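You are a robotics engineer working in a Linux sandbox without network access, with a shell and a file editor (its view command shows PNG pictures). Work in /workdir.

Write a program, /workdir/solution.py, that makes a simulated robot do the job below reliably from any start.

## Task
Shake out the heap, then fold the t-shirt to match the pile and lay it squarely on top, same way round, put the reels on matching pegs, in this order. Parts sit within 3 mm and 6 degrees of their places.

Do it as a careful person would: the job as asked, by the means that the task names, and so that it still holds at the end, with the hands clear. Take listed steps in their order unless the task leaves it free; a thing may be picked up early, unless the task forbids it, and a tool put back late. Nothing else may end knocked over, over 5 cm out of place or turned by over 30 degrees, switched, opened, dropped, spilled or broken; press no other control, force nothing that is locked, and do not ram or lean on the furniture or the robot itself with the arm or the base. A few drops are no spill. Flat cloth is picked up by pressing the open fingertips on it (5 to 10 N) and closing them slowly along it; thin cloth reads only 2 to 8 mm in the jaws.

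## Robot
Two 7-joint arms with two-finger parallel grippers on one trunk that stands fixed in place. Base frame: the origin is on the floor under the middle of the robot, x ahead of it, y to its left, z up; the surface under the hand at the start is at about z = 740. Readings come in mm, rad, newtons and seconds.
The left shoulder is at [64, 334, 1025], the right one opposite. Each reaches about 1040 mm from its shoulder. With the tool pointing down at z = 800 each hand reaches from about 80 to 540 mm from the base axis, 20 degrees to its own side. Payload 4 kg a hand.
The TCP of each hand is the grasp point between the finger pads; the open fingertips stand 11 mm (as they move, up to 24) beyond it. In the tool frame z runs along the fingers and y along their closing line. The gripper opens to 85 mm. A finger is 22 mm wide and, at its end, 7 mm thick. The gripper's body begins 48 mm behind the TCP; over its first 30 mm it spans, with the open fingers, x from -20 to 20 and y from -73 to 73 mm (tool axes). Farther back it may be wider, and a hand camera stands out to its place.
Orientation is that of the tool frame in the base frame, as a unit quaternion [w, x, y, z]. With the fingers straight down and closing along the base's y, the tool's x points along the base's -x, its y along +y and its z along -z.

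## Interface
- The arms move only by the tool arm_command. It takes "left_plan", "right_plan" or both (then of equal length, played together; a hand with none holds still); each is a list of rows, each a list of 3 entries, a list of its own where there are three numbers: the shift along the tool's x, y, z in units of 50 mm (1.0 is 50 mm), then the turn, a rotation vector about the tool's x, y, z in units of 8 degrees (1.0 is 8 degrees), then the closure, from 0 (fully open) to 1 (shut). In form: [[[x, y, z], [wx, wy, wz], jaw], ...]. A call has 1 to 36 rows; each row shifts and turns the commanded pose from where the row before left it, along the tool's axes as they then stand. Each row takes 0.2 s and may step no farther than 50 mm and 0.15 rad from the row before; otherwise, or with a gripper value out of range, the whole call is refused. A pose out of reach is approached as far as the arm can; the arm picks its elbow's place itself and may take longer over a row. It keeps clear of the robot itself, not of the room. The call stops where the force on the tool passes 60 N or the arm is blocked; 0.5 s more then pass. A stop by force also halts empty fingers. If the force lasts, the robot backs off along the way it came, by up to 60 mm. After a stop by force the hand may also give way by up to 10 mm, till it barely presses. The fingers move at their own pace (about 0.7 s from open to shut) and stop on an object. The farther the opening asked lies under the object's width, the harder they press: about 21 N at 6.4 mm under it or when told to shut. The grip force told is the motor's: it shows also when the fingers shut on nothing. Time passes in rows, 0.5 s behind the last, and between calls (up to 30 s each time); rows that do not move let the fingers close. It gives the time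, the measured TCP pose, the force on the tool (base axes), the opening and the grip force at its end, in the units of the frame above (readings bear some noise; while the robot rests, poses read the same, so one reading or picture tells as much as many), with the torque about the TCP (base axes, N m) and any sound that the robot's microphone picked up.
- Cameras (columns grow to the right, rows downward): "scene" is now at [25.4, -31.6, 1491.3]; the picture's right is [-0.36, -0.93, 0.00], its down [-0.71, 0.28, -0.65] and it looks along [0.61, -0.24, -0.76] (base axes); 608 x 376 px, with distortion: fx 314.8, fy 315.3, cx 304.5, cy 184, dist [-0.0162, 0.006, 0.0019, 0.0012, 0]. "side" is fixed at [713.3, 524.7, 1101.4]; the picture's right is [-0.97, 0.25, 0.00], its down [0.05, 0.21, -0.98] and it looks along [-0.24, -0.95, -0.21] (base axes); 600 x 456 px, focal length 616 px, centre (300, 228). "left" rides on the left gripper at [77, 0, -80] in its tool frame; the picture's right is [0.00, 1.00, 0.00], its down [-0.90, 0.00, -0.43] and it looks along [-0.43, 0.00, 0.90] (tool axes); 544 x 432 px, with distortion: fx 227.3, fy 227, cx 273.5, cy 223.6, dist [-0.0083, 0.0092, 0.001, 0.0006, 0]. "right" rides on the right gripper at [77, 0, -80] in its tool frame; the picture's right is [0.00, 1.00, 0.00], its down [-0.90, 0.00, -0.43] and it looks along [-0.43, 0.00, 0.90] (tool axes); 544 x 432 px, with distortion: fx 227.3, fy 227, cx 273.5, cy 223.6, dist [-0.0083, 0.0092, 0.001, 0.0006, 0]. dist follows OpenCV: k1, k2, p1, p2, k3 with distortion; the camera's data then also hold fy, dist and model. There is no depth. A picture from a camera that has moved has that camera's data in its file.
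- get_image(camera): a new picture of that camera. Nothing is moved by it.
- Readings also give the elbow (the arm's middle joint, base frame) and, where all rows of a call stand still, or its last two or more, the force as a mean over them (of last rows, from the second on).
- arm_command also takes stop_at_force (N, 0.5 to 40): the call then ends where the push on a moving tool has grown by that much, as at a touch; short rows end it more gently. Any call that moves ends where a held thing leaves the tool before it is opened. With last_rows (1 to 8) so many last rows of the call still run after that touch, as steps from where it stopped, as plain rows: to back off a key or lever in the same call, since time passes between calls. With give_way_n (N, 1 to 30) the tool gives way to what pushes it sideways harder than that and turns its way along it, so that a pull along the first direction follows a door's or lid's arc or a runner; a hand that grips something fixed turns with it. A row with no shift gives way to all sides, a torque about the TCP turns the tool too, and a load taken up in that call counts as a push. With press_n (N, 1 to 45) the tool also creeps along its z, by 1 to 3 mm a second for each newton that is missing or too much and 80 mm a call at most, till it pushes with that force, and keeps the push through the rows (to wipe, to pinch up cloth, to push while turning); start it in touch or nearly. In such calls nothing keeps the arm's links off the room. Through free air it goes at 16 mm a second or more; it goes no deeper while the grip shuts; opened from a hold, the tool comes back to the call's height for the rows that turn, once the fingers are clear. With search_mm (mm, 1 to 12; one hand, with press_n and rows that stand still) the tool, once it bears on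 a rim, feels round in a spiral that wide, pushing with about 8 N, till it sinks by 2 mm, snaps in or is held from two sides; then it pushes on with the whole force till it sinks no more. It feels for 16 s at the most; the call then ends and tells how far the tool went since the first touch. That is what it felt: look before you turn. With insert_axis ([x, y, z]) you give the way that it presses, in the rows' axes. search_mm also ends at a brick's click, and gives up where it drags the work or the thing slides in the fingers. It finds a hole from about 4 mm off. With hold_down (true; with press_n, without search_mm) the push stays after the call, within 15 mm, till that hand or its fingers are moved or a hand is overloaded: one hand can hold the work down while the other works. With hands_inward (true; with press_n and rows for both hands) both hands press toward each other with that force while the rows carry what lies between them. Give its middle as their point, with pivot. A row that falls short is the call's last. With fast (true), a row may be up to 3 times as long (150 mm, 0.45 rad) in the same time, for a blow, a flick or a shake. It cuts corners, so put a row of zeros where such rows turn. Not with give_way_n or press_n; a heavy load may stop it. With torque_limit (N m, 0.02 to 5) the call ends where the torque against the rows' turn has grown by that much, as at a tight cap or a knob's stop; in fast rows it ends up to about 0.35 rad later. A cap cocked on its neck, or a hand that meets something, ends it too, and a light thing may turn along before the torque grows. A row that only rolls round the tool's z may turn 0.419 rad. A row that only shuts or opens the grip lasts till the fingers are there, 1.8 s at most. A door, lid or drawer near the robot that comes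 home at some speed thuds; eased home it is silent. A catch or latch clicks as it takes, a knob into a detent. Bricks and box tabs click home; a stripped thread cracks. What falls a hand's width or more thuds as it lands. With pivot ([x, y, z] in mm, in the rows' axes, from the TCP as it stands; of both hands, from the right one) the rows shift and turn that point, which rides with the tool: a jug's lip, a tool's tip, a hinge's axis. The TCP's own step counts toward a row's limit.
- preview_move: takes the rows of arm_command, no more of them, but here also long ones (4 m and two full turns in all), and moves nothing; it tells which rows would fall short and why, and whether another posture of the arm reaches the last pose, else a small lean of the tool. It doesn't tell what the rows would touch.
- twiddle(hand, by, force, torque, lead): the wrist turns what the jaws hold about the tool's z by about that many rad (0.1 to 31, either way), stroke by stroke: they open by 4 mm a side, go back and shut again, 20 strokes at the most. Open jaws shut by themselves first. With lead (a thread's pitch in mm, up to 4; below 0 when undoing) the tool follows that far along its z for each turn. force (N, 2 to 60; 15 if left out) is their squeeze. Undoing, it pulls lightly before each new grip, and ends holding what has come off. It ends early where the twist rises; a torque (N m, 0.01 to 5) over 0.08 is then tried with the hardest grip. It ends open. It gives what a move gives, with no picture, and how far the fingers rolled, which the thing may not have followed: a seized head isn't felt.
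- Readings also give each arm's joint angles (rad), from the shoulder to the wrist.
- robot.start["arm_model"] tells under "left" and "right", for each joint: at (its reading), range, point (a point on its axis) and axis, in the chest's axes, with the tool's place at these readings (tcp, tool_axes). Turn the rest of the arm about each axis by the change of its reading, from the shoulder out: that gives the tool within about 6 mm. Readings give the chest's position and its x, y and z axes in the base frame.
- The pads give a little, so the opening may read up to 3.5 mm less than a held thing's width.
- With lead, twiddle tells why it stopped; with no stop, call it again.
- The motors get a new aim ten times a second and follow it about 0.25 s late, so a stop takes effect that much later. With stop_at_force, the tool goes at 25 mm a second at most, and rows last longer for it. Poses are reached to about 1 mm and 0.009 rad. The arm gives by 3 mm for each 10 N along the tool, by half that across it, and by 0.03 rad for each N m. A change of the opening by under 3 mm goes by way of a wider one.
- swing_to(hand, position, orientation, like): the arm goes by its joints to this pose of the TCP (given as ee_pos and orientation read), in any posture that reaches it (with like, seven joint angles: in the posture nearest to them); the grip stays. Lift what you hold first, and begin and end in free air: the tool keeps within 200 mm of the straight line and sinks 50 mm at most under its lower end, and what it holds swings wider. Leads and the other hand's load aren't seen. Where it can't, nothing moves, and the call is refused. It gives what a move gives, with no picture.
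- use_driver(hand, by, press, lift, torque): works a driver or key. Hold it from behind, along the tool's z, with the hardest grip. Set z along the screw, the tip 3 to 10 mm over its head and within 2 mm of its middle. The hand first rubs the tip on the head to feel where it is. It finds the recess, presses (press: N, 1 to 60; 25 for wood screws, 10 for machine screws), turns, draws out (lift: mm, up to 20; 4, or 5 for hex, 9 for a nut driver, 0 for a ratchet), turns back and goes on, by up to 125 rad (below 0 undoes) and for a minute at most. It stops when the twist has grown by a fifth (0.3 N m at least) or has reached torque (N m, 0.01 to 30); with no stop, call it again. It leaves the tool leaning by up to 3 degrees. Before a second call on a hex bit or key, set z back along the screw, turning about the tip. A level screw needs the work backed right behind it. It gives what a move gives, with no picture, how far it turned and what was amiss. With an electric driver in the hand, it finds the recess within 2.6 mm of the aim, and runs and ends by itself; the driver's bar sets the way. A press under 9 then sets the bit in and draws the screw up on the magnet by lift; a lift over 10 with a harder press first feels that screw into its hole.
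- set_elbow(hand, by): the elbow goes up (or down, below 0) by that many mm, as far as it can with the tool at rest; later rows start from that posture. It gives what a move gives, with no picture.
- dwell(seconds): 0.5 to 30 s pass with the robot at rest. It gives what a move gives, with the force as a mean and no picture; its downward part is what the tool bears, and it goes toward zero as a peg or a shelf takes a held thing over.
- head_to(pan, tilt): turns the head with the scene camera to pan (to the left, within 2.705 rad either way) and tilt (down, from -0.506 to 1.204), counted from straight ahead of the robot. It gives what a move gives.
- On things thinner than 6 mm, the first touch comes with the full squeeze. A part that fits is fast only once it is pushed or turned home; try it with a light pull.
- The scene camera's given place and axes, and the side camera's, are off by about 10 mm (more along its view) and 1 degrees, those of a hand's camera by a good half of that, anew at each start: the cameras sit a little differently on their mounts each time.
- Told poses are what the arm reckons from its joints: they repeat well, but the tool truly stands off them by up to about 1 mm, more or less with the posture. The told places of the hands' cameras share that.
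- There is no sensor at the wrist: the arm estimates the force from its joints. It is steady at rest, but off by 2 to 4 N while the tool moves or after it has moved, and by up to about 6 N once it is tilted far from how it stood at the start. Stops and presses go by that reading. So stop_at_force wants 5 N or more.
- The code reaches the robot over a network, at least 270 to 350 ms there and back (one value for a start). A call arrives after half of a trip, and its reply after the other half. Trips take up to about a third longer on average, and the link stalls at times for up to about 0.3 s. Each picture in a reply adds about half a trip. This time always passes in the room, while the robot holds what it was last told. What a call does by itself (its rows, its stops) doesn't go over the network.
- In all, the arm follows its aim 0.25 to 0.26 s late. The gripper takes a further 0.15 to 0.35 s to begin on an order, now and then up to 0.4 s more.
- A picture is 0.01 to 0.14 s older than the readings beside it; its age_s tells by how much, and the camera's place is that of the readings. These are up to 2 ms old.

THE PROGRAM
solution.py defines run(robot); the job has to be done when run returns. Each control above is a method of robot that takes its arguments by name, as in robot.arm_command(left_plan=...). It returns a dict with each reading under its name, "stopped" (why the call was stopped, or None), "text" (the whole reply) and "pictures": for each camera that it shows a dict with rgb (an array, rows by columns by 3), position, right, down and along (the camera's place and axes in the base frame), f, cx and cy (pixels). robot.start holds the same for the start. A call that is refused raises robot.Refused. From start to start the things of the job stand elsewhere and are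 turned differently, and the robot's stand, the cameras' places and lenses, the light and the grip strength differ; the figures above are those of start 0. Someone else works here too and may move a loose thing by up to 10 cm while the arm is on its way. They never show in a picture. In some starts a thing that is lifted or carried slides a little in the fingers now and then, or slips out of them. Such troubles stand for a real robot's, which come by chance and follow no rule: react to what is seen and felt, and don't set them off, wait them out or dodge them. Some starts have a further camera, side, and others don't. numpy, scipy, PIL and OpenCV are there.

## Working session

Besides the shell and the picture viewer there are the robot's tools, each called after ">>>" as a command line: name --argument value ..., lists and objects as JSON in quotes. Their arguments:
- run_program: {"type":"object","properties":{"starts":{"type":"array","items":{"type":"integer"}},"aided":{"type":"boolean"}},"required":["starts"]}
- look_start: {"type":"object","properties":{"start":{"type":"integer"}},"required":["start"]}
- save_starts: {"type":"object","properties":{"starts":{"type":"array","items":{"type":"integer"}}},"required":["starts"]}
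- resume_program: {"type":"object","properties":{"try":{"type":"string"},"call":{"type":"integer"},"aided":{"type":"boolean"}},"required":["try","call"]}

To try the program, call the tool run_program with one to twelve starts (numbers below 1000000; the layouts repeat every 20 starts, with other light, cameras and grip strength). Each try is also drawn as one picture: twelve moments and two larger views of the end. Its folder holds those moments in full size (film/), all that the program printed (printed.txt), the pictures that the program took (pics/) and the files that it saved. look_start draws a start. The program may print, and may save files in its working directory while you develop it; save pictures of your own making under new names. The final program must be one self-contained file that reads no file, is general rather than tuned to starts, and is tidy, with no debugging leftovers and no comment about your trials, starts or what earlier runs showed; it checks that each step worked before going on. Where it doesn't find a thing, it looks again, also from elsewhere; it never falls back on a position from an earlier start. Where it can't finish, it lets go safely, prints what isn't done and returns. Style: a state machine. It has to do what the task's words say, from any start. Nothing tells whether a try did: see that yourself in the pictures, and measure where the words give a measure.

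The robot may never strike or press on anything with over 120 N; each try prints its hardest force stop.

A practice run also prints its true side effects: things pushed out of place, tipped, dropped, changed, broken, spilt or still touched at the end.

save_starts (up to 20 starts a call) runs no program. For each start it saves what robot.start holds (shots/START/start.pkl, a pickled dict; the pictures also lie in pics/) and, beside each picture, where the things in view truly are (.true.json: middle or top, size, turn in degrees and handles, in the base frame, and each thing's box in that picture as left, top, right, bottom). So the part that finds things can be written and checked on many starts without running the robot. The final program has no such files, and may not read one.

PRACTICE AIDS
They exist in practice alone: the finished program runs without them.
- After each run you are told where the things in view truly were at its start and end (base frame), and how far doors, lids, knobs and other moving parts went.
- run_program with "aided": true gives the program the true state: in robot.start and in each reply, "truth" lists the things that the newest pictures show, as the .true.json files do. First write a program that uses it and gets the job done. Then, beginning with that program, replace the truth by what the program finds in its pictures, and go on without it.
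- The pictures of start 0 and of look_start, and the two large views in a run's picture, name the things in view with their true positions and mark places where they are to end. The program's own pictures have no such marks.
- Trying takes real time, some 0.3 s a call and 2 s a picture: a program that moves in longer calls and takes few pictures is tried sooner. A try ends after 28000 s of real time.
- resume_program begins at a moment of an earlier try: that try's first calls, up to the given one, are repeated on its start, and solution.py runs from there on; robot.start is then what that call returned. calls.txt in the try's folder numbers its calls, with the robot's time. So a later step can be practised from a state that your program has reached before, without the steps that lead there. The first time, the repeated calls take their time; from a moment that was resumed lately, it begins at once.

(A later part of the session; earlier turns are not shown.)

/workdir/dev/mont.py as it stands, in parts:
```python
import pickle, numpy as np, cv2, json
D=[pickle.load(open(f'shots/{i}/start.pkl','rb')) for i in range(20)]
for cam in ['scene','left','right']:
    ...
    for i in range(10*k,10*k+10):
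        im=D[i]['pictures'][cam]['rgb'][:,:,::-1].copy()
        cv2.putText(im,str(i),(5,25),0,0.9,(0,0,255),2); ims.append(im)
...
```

View /workdir/runs/003_start0/film.png

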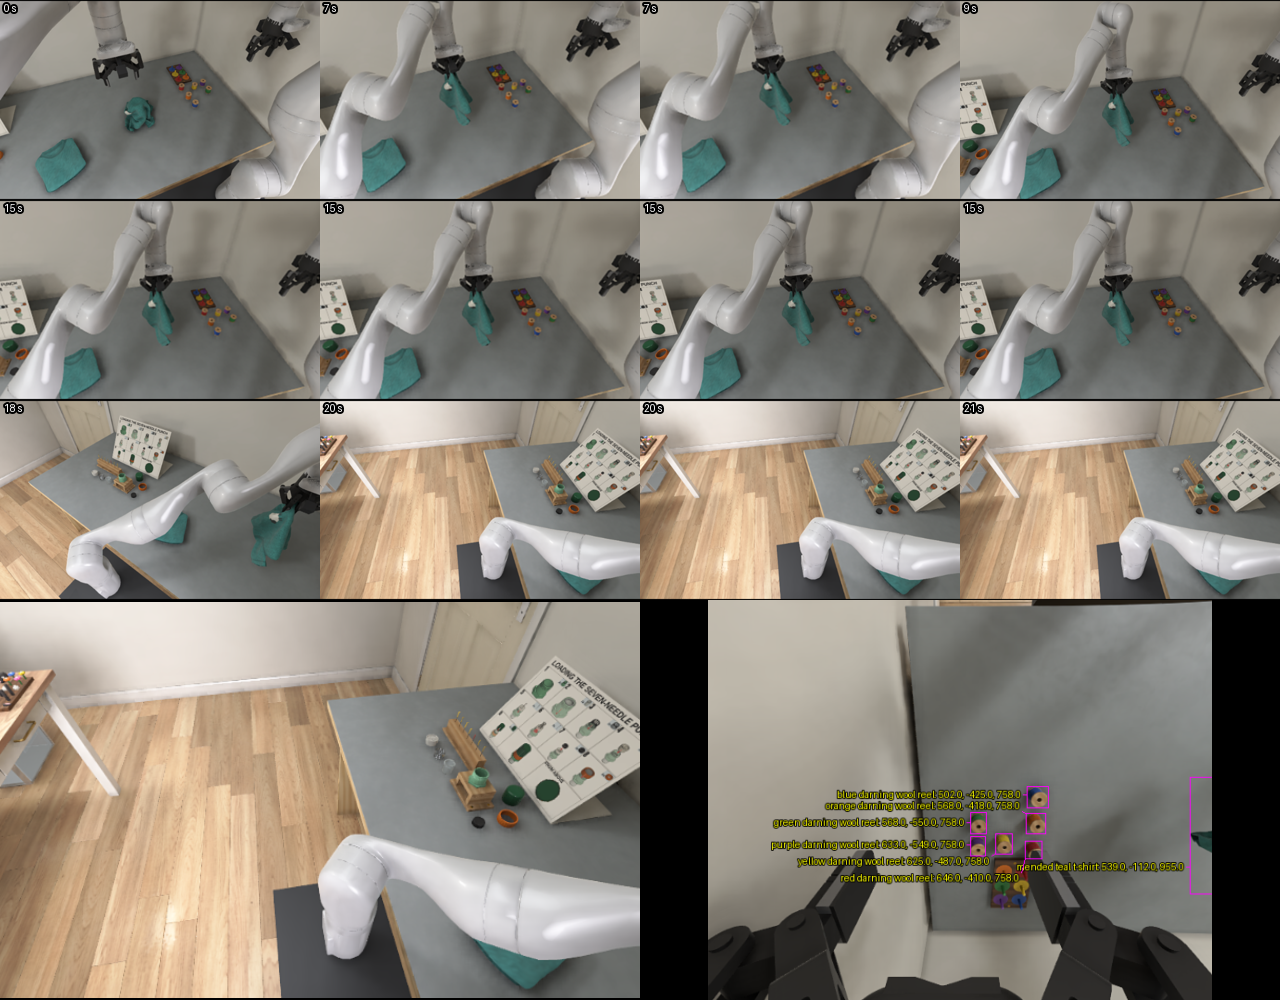

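```bash
cd /workdir; cat > dev/lib.py <<'E'
import os, time, pickle, numpy as np, cv2
from scipy.spatial.transform import Rotation as Rot
TABLE=740.0
SH={'left':np.array([60.,330,1025]),'right':np.array([60.,-330,1025])}
A=lambda *a: np.array(a,float)
def unit(v): v=np.asarray(v,float); return v/(np.linalg.norm(v)+1e-12)
def orient(az,tilt=0,roll=0):
    """degrees: lean by tilt towards azimuth az, camera outward, then roll (ccw from above)"""
    return Rot.from_euler('ZY',[az,-tilt],degrees=True)*Rot.from_euler('z',roll,degrees=True)*Rot.from_euler('x',180,degrees=True)
def azim(h,p): return np.degrees(np.arctan2(p[1]-SH[h][1],p[0]-SH[h][0]))
def grip_rot(h,p,close_az,tilt=0):
    """tool down closing along azimuth close_az, camera as far outward as can be"""
    az=azim(h,p); yaw=close_az+90
    yaw=az+((yaw-az+90)%180-90)
    return orient(yaw,tilt)
class Cam:
    def __init__(s,p):
        s.rgb=p.get('rgb'); s.c=np.array(p['position'],float)
        s.R=Rot.from_matrix(np.array([p['right'],p['down'],p['along']],float).T).as_matrix()
        s.K=np.array([[p['f'],0,p['cx']],[0,p.get('fy',p['f']),p['cy']],[0,0,1.]]); s.d=np.array(p.get('dist',np.zeros(5)),float)
    def px(s,P):
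        q=(np.asarray(P,float)-s.c)@s.R; z=np.maximum(q[...,2],1e-3); x=np.clip(q[...,0]/z,-3,3); y=np.clip(q[...,1]/z,-3,3)
        r2=x*x+y*y; k1,k2,p1,p2,k3=s.d; g=1+k1*r2+k2*r2*r2
        return np.stack([s.K[0,0]*(x*g+2*p1*x*y+p2*(r2+2*x*x))+s.K[0,2],s.K[1,1]*(y*g+p1*(r2+2*y*y)+2*p2*x*y)+s.K[1,2]],-1)
    def ray(s,uv):
        uv=np.asarray(uv,float); n=cv2.undistortPoints(uv.reshape(-1,1,2),s.K,s.d).reshape(-1,2)
        return (np.c_[n,np.ones(len(n))]@s.R.T).reshape(uv.shape[:-1]+(3,))
    def on(s,uv,z=TABLE):
        r=s.ray(uv); return s.c+r*((z-s.c[2])/r[...,2:])
    def ortho(s,x0=100,x1=900,y0=-500,y1=500,res=2,z=TABLE+3):
        X,Y=np.meshgrid(np.arange(x1,x0,-res),np.arange(y1,y0,-res),indexing='ij')
        uv=s.px(np.stack([X,Y,np.full(X.shape,z)],-1)).astype(np.float32)
        return cv2.remap(s.rgb,uv[...,0],uv[...,1],cv2.INTER_CUBIC)
class Bot:
    def __init__(s,robot):
        s.robot=robot; s.r=robot.start; s.t0=time.time(); s.n=0
        s.jaw={h:(1.0 if s.r[h+'_gripper_force']>3 or s.r[h+'_grip_width']<3 else round(max(0,1-s.r[h+'_grip_width']/85),2)) for h in SH}
        s.truth=s.r.get('truth'); s.k=0
    def pos(s,h): return np.array(s.r[h+'_ee_pos'],float)
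    def rot(s,h): q=s.r[h+'_orientation']; return Rot.from_quat([q[1],q[2],q[3],q[0]])
    def log(s,tag):
        r=s.r; f=lambda v:np.round(v).astype(int).tolist()
        print(f"#{s.n} t={r['clock']} real={time.time()-s.t0:.0f} {tag}",*[f"{h[0]}:{f(r[h+'_ee_pos'])} w{r[h+'_grip_width']} F{f(r[h+'_contact_force'])}" for h in SH],r['stopped'] or '',*[l[:170] for l in r['text'].split('\n') if 'reach' in l or 'sound' in l],flush=True)
    def call(s,name,tag='',**k):
        s.r=getattr(s.robot,name)(**k); s.n+=1; s.log(tag or name); return s.r
    def go(s,*ways,step=48,turn=0.145,tag='go',**opt):
        """each way: dict hand->(pos,rot,jaw) (None keeps), optional n / step"""
        cur={h:(s.pos(h),s.rot(h),s.jaw[h]) for h in SH}
        hands=[h for h in SH if any(h in w for w in ways)]
        plan={h:[] for h in hands}
        for w in ways:
            tg={}
            for h in hands:
                t=tuple(w.get(h,()))+(None,)*3
                tg[h]=tuple(cur[h][i] if t[i] is None else (np.array(t[i],float) if i==0 else t[i]) for i in range(3))
            n=w.get('n',1)
            for h in hands:
                n=max(n,int(np.ceil(np.linalg.norm(tg[h][0]-cur[h][0])/w.get('step',step))),int(np.ceil((cur[h][1].inv()*tg[h][1]).magnitude()/turn)))
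            for h in hands:
                (p0,R0,j0),(p1,R1,j1)=cur[h],tg[h]; rv=(R0.inv()*R1).as_rotvec()
                for i in range(n):
                    R=R0*Rot.from_rotvec(rv*i/n)
                    j=j0+(j1-j0)*(i+1)/n if w.get('ramp') else j1
                    plan[h].append([(R.inv().apply((p1-p0)/n)/50).tolist(),(np.degrees(rv/n)/8).tolist(),float(j)])
                cur[h]=tg[h]
        N=len(plan[hands[0]])
        for i in range(0,N,36):
            s.call('arm_command',tag,**{h+'_plan':plan[h][i:i+36] for h in hands},**opt)
            if s.r['stopped']: break
        for h in hands: s.jaw[h]=cur[h][2]
        return s.r
    def pic(s,cam,tag=''):
        x=s.robot.get_image(camera=cam); s.n+=1; s.truth=x.get('truth',s.truth)
        p=x['pictures'][cam]; s.k+=1
        pickle.dump(dict(pic=p,truth=s.truth,r={k:v for k,v in s.r.items() if k not in('pictures','arm_model')}),open(f'p{s.k:02d}_{cam}_{tag}.pkl','wb'))
        return Cam(p)
    def shirt(s,show=True):
        t=[t for t in (s.r.get('truth') or s.truth) if 'mended' in t['name']][0]
        if show: print('   truth',np.array(t['own_corners'],int).tolist(),t['neck'],t['lies_open'],t['top_z'])
        return np.array(t['own_corners'],float)
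def ext(w):
    """how far the tips stand beyond the TCP at opening w"""
    return 24.3-56*(1-np.sqrt(1-((w/2-6.2)/56)**2))
E
cat > dev/t.py <<'E'
import sys; sys.path.insert(0,'dev')
from lib import *
for i in (0,4,8,12):
    d=pickle.load(open(f'shots/{i}/start.pkl','rb'))
    c=Cam(d['pictures']['scene'])
    if i==0:
        print(c.on([[265,375],[518,266],[370,95],[30,170]]))
        c2=Cam(d['pictures']['right']); print(c2.on([[216,7],[241,356],[540,358],[540,3]]))
ims=[]
for i in range(20):
    d=pickle.load(open(f'shots/{i}/start.pkl','rb'))
    o=Cam(d['pictures']['scene']).ortho(100,900,-720,600,4,750)[:,:,::-1].copy()
    for x in range(200,900,200): cv2.line(o,(0,(900-x)//4),(6,(900-x)//4),(0,0,255))
    for y in range(-600,600,200): cv2.line(o,((600-y)//4,0),((600-y)//4,6),(0,0,255))
    cv2.putText(o,str(i),(5,190),0,0.6,(0,0,255),1); ims.append(o)
cv2.imwrite('v/a.png',np.vstack([np.hstack(ims[r*4:r*4+4]) for r in range(5)]))
print([round(ext(w),1) for w in (85,70,60,50,40,30,20,10,0)])
E
python3 dev/t.py
```

```text
[[ 1.69923023e+02  4.07917546e-01  7.40000000e+02]
 [ 1.67089957e+02 -6.77308075e+02  7.40000000e+02]
 [ 9.79738894e+02 -6.94804584e+02  7.40000000e+02]
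 [ 1.01305266e+03  5.59855062e+02  7.40000000e+02]]
[[ 183.60849262 -677.20590594  740.        ]
 [ 975.54535933 -688.99075685  740.        ]
 [ 974.5012499   188.99196285  740.        ]
 [ 185.2125326  -209.65671416  740.        ]]
[np.float64(10.9), np.float64(16.3), np.float64(19.0), np.float64(21.0), np.float64(22.6), np.float64(23.6), np.float64(24.2), np.float64(24.3), np.float64(24.0)]
```

View /workdir/v/a.png

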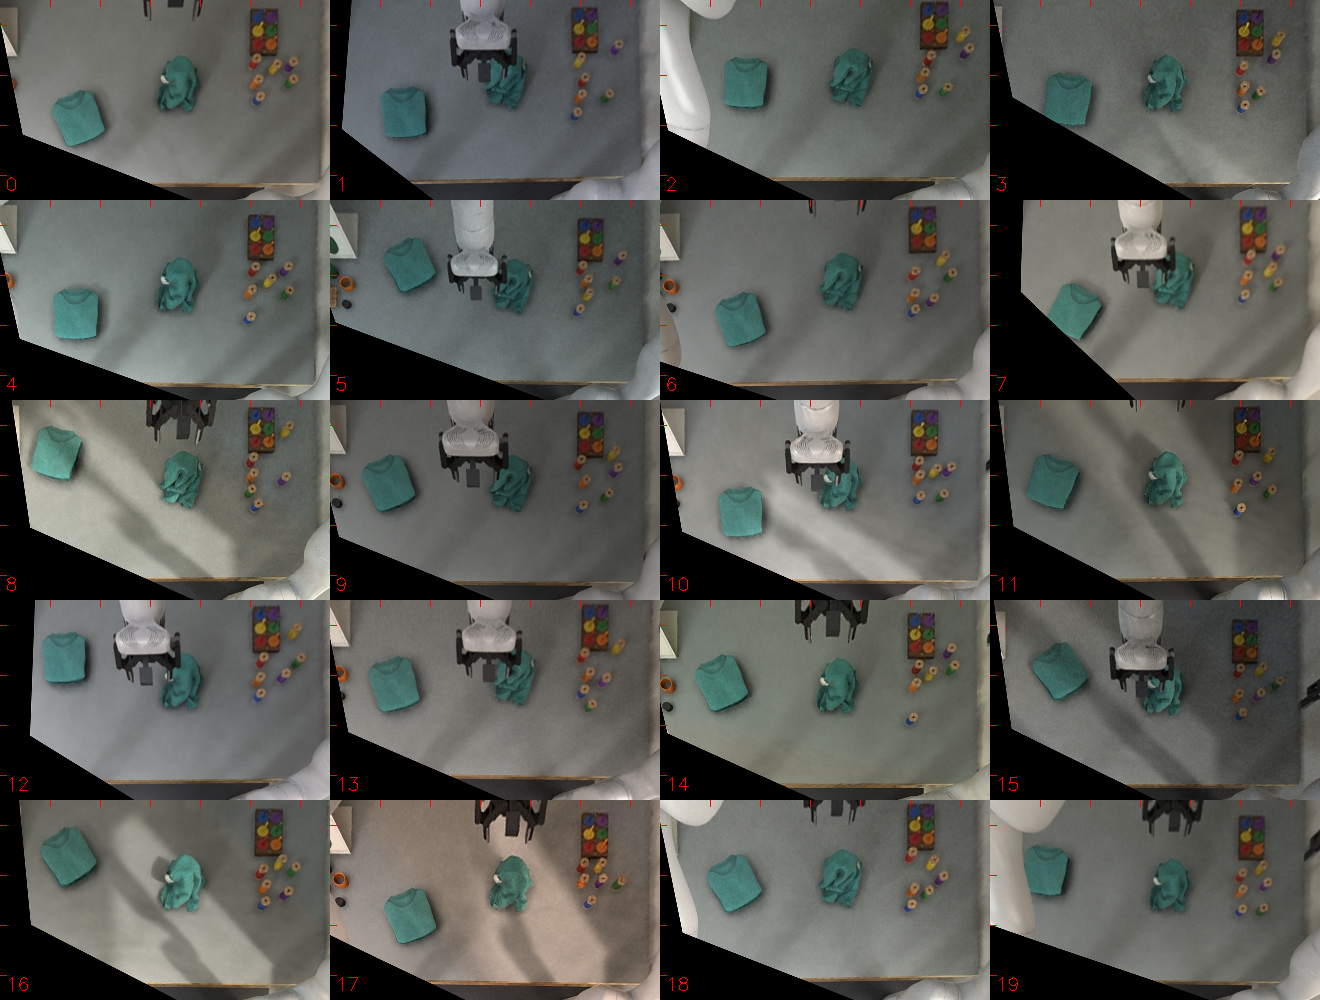

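```bash
cd /workdir; cat > solution.py <<'E'
import sys; sys.path.insert(0,'/workdir/dev')
from lib import *
L,R='left','right'
def pinch(b,h,p,close_az,w=50,tilt=0):
    rot=grip_rot(h,p,close_az,tilt); j=1-w/85
    b.go({h:(A(p[0],p[1],TABLE+90),rot,j)},{h:(A(p[0],p[1],TABLE+ext(w)+12),)},step=90,turn=0.3,fast=True,tag='over')
    b.go({h:(A(p[0],p[1],TABLE+ext(w)-8),)},stop_at_force=6,tag='touch')
    b.go({h:(None,None,1.0),'n':6,'ramp':1},{h:(),'n':2},press_n=7,tag='pinch')
def run(robot):
    print(time.strftime('%X'))
    b=Bot(robot)
    c=np.array([t for t in b.truth if 'mended' in t['name']][0]['centre'])
    b.go({L:(A(400,150,1050),orient(60)),R:(A(450,-400,1000),orient(70))},{L:(A(300,450,1000),orient(90)),R:(A(c[0],c[1],900),orient(60))},step=120,turn=0.4,fast=True)
    b.go({R:(A(c[0],c[1],800),)},{R:(None,None,1.0),'n':4})
    b.go({R:(A(450,0,1120),orient(45,45))},step=70,turn=0.2,fast=True,tag='lift')
    b.call('head_to',pan=-0.1,tilt=0.95)
    C=b.shirt(); b.pic('scene','hang1')
    k=int(np.argmin(C[:,2])); Lh=1120-C[k,2]
    b.go({R:(A(450,0,TABLE+Lh-5),)},{R:(A(450,-230,TABLE+60),orient(20,20))},tag='lay')
    C=b.shirt(); b.pic('scene','lay1')
    d=unit(b.pos(R)[:2]-C[k,:2]); p=C[k,:2]+12*d
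    pinch(b,L,p,np.degrees(np.arctan2(d[1],d[0])),50)
    b.pic('left','pinch1')
    b.go({R:(None,None,0.3),'n':3},{R:(A(350,-450,950),orient(-30,20))})
    b.go({L:(b.pos(L)+A(0,-20,150),)},{L:(A(450,-150,1350),orient(-50,80))},step=70,turn=0.2,fast=True,tag='lift')
    C=b.shirt(); b.pic('scene','hang2'); b.pic('side','hang2')
    k2=int(np.argmin(C[:,2])); Lh=1350-C[k2,2]
    b.go({L:(A(450,-150,TABLE+Lh-5),)},{L:(A(450,200,TABLE+Lh-300),orient(-20,40))},tag='lay')
    C=b.shirt(); b.pic('scene','lay2'); b.pic('side','lay2')
    d=unit(b.pos(L)[:2]-C[k2,:2]); p=C[k2,:2]+12*d
    pinch(b,R,p,np.degrees(np.arctan2(d[1],d[0])),50)
    b.pic('right','pinch2')
    b.go({R:(A(450,-150,900),)},{R:(A(480,-250,1150),orient(10,40)),L:(A(480,Lh-250-70,1150),orient(-10,40))},tag='up')
    C=b.shirt(); b.pic('scene','diag')
    b.go({L:(b.pos(L)+A(0,90,0),)},stop_at_force=5,tag='stretch')
    C=b.shirt(); b.pic('scene','diag2'); b.pic('side','diag2')
    print(time.strftime('%X'))
E
```

```text
(no output)
```

>>> run_program --starts '[0,1]' --aided true

```text
start 0: the program ran to its end; ended at 47 s after 27 calls; force stops 0; side effects: none; picture: runs/004_start0/film.png
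truly, at the start (base frame, mm): mended teal t-shirt middle [557.0, -112.0, 773.0], its own corners (two of the hem, then the upper outer ends) [[459.0, -138.0, 742.0], [550.0, -150.0, 742.0], [630.0, -179.0, 743.0], [516.0, -44.0, 744.0]], the middle of its top edge [659.0, -78.0, 749.0], 22% lying open; blue darning wool reel middle [502.0, -425.0, 758.0], turned -102.0 degrees; green darning wool reel middle [568.0, -550.0, 758.0], turned -92.0 degrees; orange darning wool reel middle [568.0, -418.0, 758.0], turned -93.0 degrees; purple darning wool reel middle [633.0, -549.0, 758.0], turned -72.0 degrees; red darning wool reel middle [646.0, -410.0, 758.0], turned -92.0 degrees; yellow darning wool reel middle [625.0, -487.0, 758.0], turned -106.0 degrees
truly, at the end (base frame, mm): mended teal t-shirt middle [557.0, -112.0, 773.0], its own corners (two of the hem, then the upper outer ends) [[459.0, -138.0, 742.0], [550.0, -150.0, 742.0], [630.0, -179.0, 743.0], [516.0, -44.0, 744.0]], the middle of its top edge [659.0, -78.0, 749.0], 22% lying open; blue darning wool reel middle [502.0, -425.0, 758.0], turned -102.0 degrees; green darning wool reel middle [568.0, -550.0, 758.0], turned -92.0 degrees; orange darning wool reel middle [568.0, -418.0, 758.0], turned -93.0 degrees; purple darning wool reel middle [633.0, -549.0, 758.0], turned -72.0 degrees; red darning wool reel middle [646.0, -410.0, 758.0], turned -92.0 degrees; yellow darning wool reel middle [625.0, -487.0, 758.0], turned -106.0 degrees; folded teal t-shirt middle [426.0, 275.0, 770.0], turned -67.0 degrees; folded teal t-shirt middle [428.0, 285.0, 750.0], turned -70.0 degrees
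] r:[437, -436, 1020] w0.0 F[0, 0, -1]  left hand out of reach, approached as far as the arm can: row 7 (row 7: the arm would meet the other arm; short by 31.0 mm and 0.0 rad)
#10 t=27.1 real=42 pinch l:[443, -77, 831] w0.0 F[-1, -1, 2] r:[437, -436, 1020] w0.0 F[0, 0, -1] 
#12 t=29.9 real=47 go l:[443, -77, 831] w0.0 F[-1, -1, 2] r:[436, -437, 1020] w60.0 F[0, 0, -1]  right hand out of reach, approached as far as the arm can: row 4 (row 4: joint 6, 7 at its end (1 is at the shoulder); short by 5.0 mm and 0.14 rad)
#13 t=30.9 real=49 lift l:[443, -78, 841] w0.0 F[-1, 0, 0] r:[436, -437, 1020] w60.0 F[0, 0, 0]  left hand out of reach, approached as far as the arm can: row 1 (row 1: the arm would meet the other arm; short by 41.0 mm and 0.0 rad)
   truth [[459, -138, 742], [550, -150, 742], [630, -179, 743], [516, -44, 744]] [659.0, -78.0, 749.0] 0.22 852.0
#16 t=32.9 real=54 lay l:[443, -78, 841] w0.0 F[-1, 0, 0] r:[436, -437, 1020] w60.0 F[0, 0, 0]  left hand out of reach, approached as far as the arm can: row 1 (row 1: the arm would meet the other arm; short by 46.0 mm and 0.0 rad)
   truth [[459, -138, 742], [550, -150, 742], [630, -179, 743], [516, -44, 744]] [659.0, -78.0, 749.0] 0.22 852.0
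#19 t=35.5 real=59 over l:[443, -78, 841] w0.0 F[-1, 0, 0] r:[436, -437, 1020] w50.0 F[0, 0, 0]  right hand out of reach, approached as far as the arm can: row 1 (row 1: joint 6, 7 at its end (1 is at the shoulder); short by 73.0 mm and 0.297 rad)
#20 t=36.5 real=61 touch l:[443, -78, 841] w0.0 F[-1, 0, 0] r:[436, -437, 1020] w50.0 F[0, 0, 0]  right hand out of reach, approached as far as the arm can: row 1 (row 1: the arm would meet the other arm; short by 46.0 mm and 0.0 rad)
#21 t=39.8 real=66 pinch l:[443, -78, 841] w0.0 F[-1, 0, 0] r:[436, -436, 1014] w0.0 F[0, 0, 0]  right hand out of reach, approached as far as the arm can: row 7 (row 7: the arm would meet the robot's body; short by 0.0 mm and 0.0 rad)
#23 t=41.3 real=71 up l:[443, -78, 841] w0.0 F[-1, 0, 0] r:[436, -436, 1014] w0.0 F[0, 0, 0]  right hand out of reach, approached as far as the arm can: row 1 (row 1: the arm would meet the other arm; short by 44.0 mm and 0.0 rad)
   truth [[459, -138, 742], [550, -150, 742], [630, -179, 743], [516, -44, 744]] [659.0, -78.0, 749.0] 0.22 852.0
#25 t=46.2 real=79 stretch l:[443, 12, 841] w0.0 F[-1, -2, 0] r:[436, -436, 1014] w0.0 F[0, 0, 0] 
   truth [[459, -138, 742], [550, -150, 742], [630, -179, 743], [516, -44, 744]] [659.0, -78.0, 749.0] 0.22 852.0
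15:38:42

start 1: the program ran to its end; ended at 35 s after 27 calls; force stops 0; side effects: none; picture: runs/004_start1/film.png
truly, at the start (base frame, mm): mended teal t-shirt middle [563.0, -127.0, 773.0], its own corners (two of the hem, then the upper outer ends) [[661.0, -102.0, 742.0], [570.0, -90.0, 742.0], [490.0, -60.0, 743.0], [604.0, -196.0, 744.0]], the middle of its top edge [461.0, -161.0, 749.0], 22% lying open; blue darning wool reel middle [424.0, -401.0, 758.0], turned -63.0 degrees; green darning wool reel middle [495.0, -527.0, 758.0], turned -101.0 degrees; orange darning wool reel middle [495.0, -420.0, 758.0], turned -69.0 degrees; purple darning wool reel middle [686.0, -569.0, 758.0], turned -106.0 degrees; red darning wool reel middle [559.0, -434.0, 758.0], turned -112.0 degrees; yellow darning wool reel middle [638.0, -421.0, 758.0], turned -108.0 degrees; folded teal t-shirt middle [437.0, 274.0, 770.0], turned -86.0 degrees; folded teal t-shirt middle [443.0, 280.0, 750.0], turned -89.0 degrees
truly, at the end (base frame, mm): mended teal t-shirt middle [563.0, -127.0, 773.0], its own corners (two of the hem, then the upper outer ends) [[661.0, -102.0, 742.0], [570.0, -90.0, 742.0], [490.0, -60.0, 743.0], [604.0, -196.0, 744.0]], the middle of its top edge [461.0, -161.0, 749.0], 22% lying open; blue darning wool reel middle [424.0, -401.0, 758.0], turned -63.0 degrees; green darning wool reel middle [495.0, -527.0, 758.0], turned -101.0 degrees; orange darning wool reel middle [495.0, -420.0, 758.0], turned -69.0 degrees; purple darning wool reel middle [686.0, -569.0, 758.0], turned -106.0 degrees; red darning wool reel middle [559.0, -434.0, 758.0], turned -112.0 degrees; yellow darning wool reel middle [638.0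, -421.0, 758.0], turned -108.0 degrees; folded teal t-shirt middle [437.0, 274.0, 770.0], turned -86.0 degrees; folded teal t-shirt middle [443.0, 280.0, 750.0], turned -89.0 degrees
 far as the arm can: row 1 (row 1: joint 6, 7 at its end (1 is at the shoulder); short by 23.0 mm and 0.0 rad)
#10 t=16.3 real=26 pinch l:[405, 96, 1022] w0.0 F[0, -2, 1] r:[432, -419, 1012] w0.0 F[1, -1, -2] 
#12 t=19.0 real=32 go l:[405, 96, 1022] w0.0 F[0, -1, 1] r:[431, -420, 1011] w59.5 F[0, 0, -1]  right hand out of reach, approached as far as the arm can: row 4 (row 4: joint 6, 7 at its end (1 is at the shoulder); short by 5.0 mm and 0.14 rad)
#13 t=20.0 real=33 lift l:[404, 94, 1033] w0.0 F[1, -2, 1] r:[431, -420, 1011] w59.5 F[0, 0, -1]  left hand out of reach, approached as far as the arm can: row 1 (row 1: joint 6, 7 at its end (1 is at the shoulder); short by 39.0 mm and 0.0 rad)
   truth [[661, -102, 742], [570, -90, 742], [490, -60, 743], [604, -196, 744]] [461.0, -161.0, 749.0] 0.22 852.0
#16 t=22.0 real=38 lay l:[403, 88, 1041] w0.0 F[0, -2, 0] r:[431, -420, 1011] w59.5 F[0, -1, 0]  left hand out of reach, approached as far as the arm can: row 1 (row 1: joint 6, 7 at its end (1 is at the shoulder); short by 34.0 mm and 0.0 rad)
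   truth [[661, -102, 742], [570, -90, 742], [490, -60, 743], [604, -196, 744]] [461.0, -161.0, 749.0] 0.22 852.0
#19 t=24.5 real=43 over l:[403, 87, 1041] w0.0 F[0, -2, 0] r:[431, -419, 1010] w50.4 F[-1, -1, -1]  right hand out of reach, approached as far as the arm can: row 1 (row 1: joint 6, 7 at its end (1 is at the shoulder); short by 85.0 mm and 0.157 rad)
#20 t=25.5 real=45 touch l:[403, 87, 1041] w0.0 F[1, -2, 0] r:[431, -417, 1008] w50.4 F[1, -2, -1]  right hand out of reach, approached as far as the arm can: row 1 (row 1: joint 6, 7 at its end (1 is at the shoulder); short by 43.0 mm and 0.0 rad)
#21 t=29.3 real=51 pinch l:[403, 87, 1041] w0.0 F[0, -2, 0] r:[432, -416, 987] w0.0 F[0, 0, -2] 
#23 t=30.8 real=55 up l:[403, 87, 1041] w0.0 F[1, -2, 0] r:[432, -395, 979] w0.0 F[0, -1, 0]  right hand out of reach, approached as far as the arm can: row 1 (row 1: joint 6, 7 at its end (1 is at the shoulder); short by 24.0 mm and 0.0 rad)
   truth [[661, -102, 742], [570, -90, 742], [490, -60, 743], [604, -196, 744]] [461.0, -161.0, 749.0] 0.22 852.0
#25 t=33.5 real=60 stretch l:[401, 121, 1040] w0.0 F[-1, -2, 0] r:[432, -395, 979] w0.0 F[0, -1, 0]  left hand out of reach, approached as far as the arm can: row 1 (row 1: joint 6, 7 at its end (1 is at the shoulder); short by 12.0 mm and 0.0 rad)
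   truth [[661, -102, 742], [570, -90, 742], [490, -60, 743], [604, -196, 744]] [461.0, -161.0, 749.0] 0.22 852.0
15:38:23
```

```bash
cd /workdir; head -8 runs/004_start0/printed.txt;  head -5 runs/004_start1/printed.txt
```

```text
15:37:20
#1 t=3.5 real=6 go l:[414, 92, 1065] w85.2 F[0, -1, 0] r:[438, -451, 1027] w85.2 F[0, 1, 0]  left hand out of reach, approached as far as the arm can: row 5 (row 5: joint 6, 7 at its end (1 is at the shoulder); short by 23.0 mm and 0.209 rad) right hand out of reach, approached as far as the arm can: row 5 (row 5: joint 6, 7 at its end (1 is at the shoulder); short by 22.0 mm and 0.192 rad)
#2 t=4.5 real=7 go l:[414, 91, 1065] w85.2 F[0, -1, 0] r:[439, -443, 1019] w85.2 F[0, 0, -1]  right hand out of reach, approached as far as the arm can: row 1 (row 1: joint 6, 7 at its end (1 is at the shoulder); short by 36.0 mm and 0.0 rad)
#3 t=6.3 real=9 lift l:[414, 92, 1065] w85.2 F[0, 0, 0] r:[438, -441, 1020] w0.0 F[0, 0, 0]  right hand out of reach, approached as far as the arm can: row 1 (row 1: joint 6, 7 at its end (1 is at the shoulder); short by 63.0 mm and 0.175 rad)
#4 t=7.9 real=12 head_to l:[414, 92, 1065] w85.2 F[-1, 0, 0] r:[438, -441, 1020] w0.0 F[0, 0, 0] 
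   truth [[459, -138, 742], [550, -150, 742], [630, -179, 743], [516, -44, 744]] [659.0, -78.0, 749.0] 0.22 852.0
#6 t=9.4 real=16 lay l:[414, 91, 1065] w85.2 F[-1, 0, 0] r:[437, -436, 1020] w0.0 F[0, -1, 0]  right hand out of reach, approached as far as the arm can: row 1 (row 1: joint 6, 7 at its end (1 is at the shoulder); short by 40.0 mm and 0.0 rad)
   truth [[459, -138, 742], [550, -150, 742], [630, -179, 743], [516, -44, 744]] [659.0, -78.0, 749.0] 0.22 852.0
15:37:19
#1 t=4.2 real=7 go l:[394, 108, 1044] w85.2 F[-2, -3, 0] r:[432, -432, 1019] w85.2 F[0, 0, 0]  left hand out of reach, approached as far as the arm can: row 5 (row 5: joint 6, 7 at its end (1 is at the shoulder); short by 10.0 mm and 0.105 rad) right hand out of reach, approached as far as the arm can: row 5 (row 5: joint 6, 7 at its end (1 is at the shoulder); short by 16.0 mm and 0.192 rad)
#2 t=5.3 real=8 go l:[394, 108, 1044] w85.2 F[-1, -3, 0] r:[434, -424, 1012] w85.2 F[-1, -1, 0]  right hand out of reach, approached as far as the arm can: row 1 (row 1: joint 6, 7 at its end (1 is at the shoulder); short by 34.0 mm and 0.0 rad)
#3 t=6.8 real=11 lift l:[394, 108, 1044] w85.2 F[-1, -3, 0] r:[433, -422, 1012] w0.0 F[-1, 0, 0]  right hand out of reach, approached as far as the arm can: row 1 (row 1: joint 6, 7 at its end (1 is at the shoulder); short by 61.0 mm and 0.175 rad)
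#4 t=8.5 real=13 head_to l:[394, 108, 1044] w85.2 F[-1, -3, 0] r:[433, -422, 1012] w0.0 F[-1, 0, 0] 
```

```bash
cd /workdir; python3 - <<'E'
s=open('dev/lib.py').read()
s=s.replace('''class Cam:''','''FLIP=Rot.from_euler('x',180,degrees=True)
def split(h,p,R):
    """lean (rotation vector from straight down) and yaw, unwrapped about the arm's own direction"""
    z=R.apply([0,0,1]); ax=np.cross([0,0,-1.],z); lean=unit(ax)*np.arctan2(np.linalg.norm(ax),-z[2])
    x=(Rot.from_rotvec(-lean)*R).apply([1,0,0]); az=np.radians(azim(h,p-310*z))
    return np.r_[lean,az+(np.arctan2(x[1],x[0])-az+np.pi)%(2*np.pi)-np.pi]
def join(v): return Rot.from_rotvec(v[:3])*Rot.from_rotvec([0,0,v[3]])*FLIP
def lean(az,tilt,yaw):
    a=np.radians(az); return join(np.r_[np.radians(tilt)*A(np.sin(a),-np.cos(a),0),np.radians(yaw)])
class Cam:''')
s=s.replace('''int(np.ceil((cur[h][1].inv()*tg[h][1]).magnitude()/turn)))''','''int(np.ceil(np.linalg.norm(split(h,*tg[h][:2])-split(h,*cur[h][:2]))*1.12/turn)))''')
s=s.replace('''rv=(R0.inv()*R1).as_rotvec()
                for i in range(n):
                    R=R0*Rot.from_rotvec(rv*i/n)
''','''v0,v1=split(h,p0,R0),split(h,p1,R1)
                for i in range(n):
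                    R=join(v0+(v1-v0)*i/n); rv=(R.inv()*join(v0+(v1-v0)*(i+1)/n)).as_rotvec()*n
''')
s=s.replace('''    def call(s,name,tag='',**k):
        s.r=getattr(s.robot,name)(**k); s.n+=1; s.log(tag or name); return s.r''','''    def call(s,name,tag='',**k):
        s.r=getattr(s.robot,name)(**k); s.n+=1; s.log(tag or name)
        if 'out of reach' in s.r['text'] and s.strict: raise SystemExit('reach')
        return s.r
    strict=True''')
open('dev/lib.py','w').write(s)
s=open('solution.py').read()
s=s.replace("b.go({L:(A(400,150,1050),orient(60)),R:(A(450,-400,1000),orient(70))},{L:(A(300,450,1000),orient(90)),R:(A(c[0],c[1],900),orient(60))},step=120,turn=0.4,fast=True)",
"b.go({L:(A(400,330,1000),orient(0)),R:(A(450,-400,1000),orient(0))},{R:(A(c[0],c[1],900),orient(20))},step=120,turn=0.4,fast=True)")
s=s.replace("orient(45,45)","orient(40,45)")
open('solution.py','w').write(s)
E
```

```text
(no output)
```

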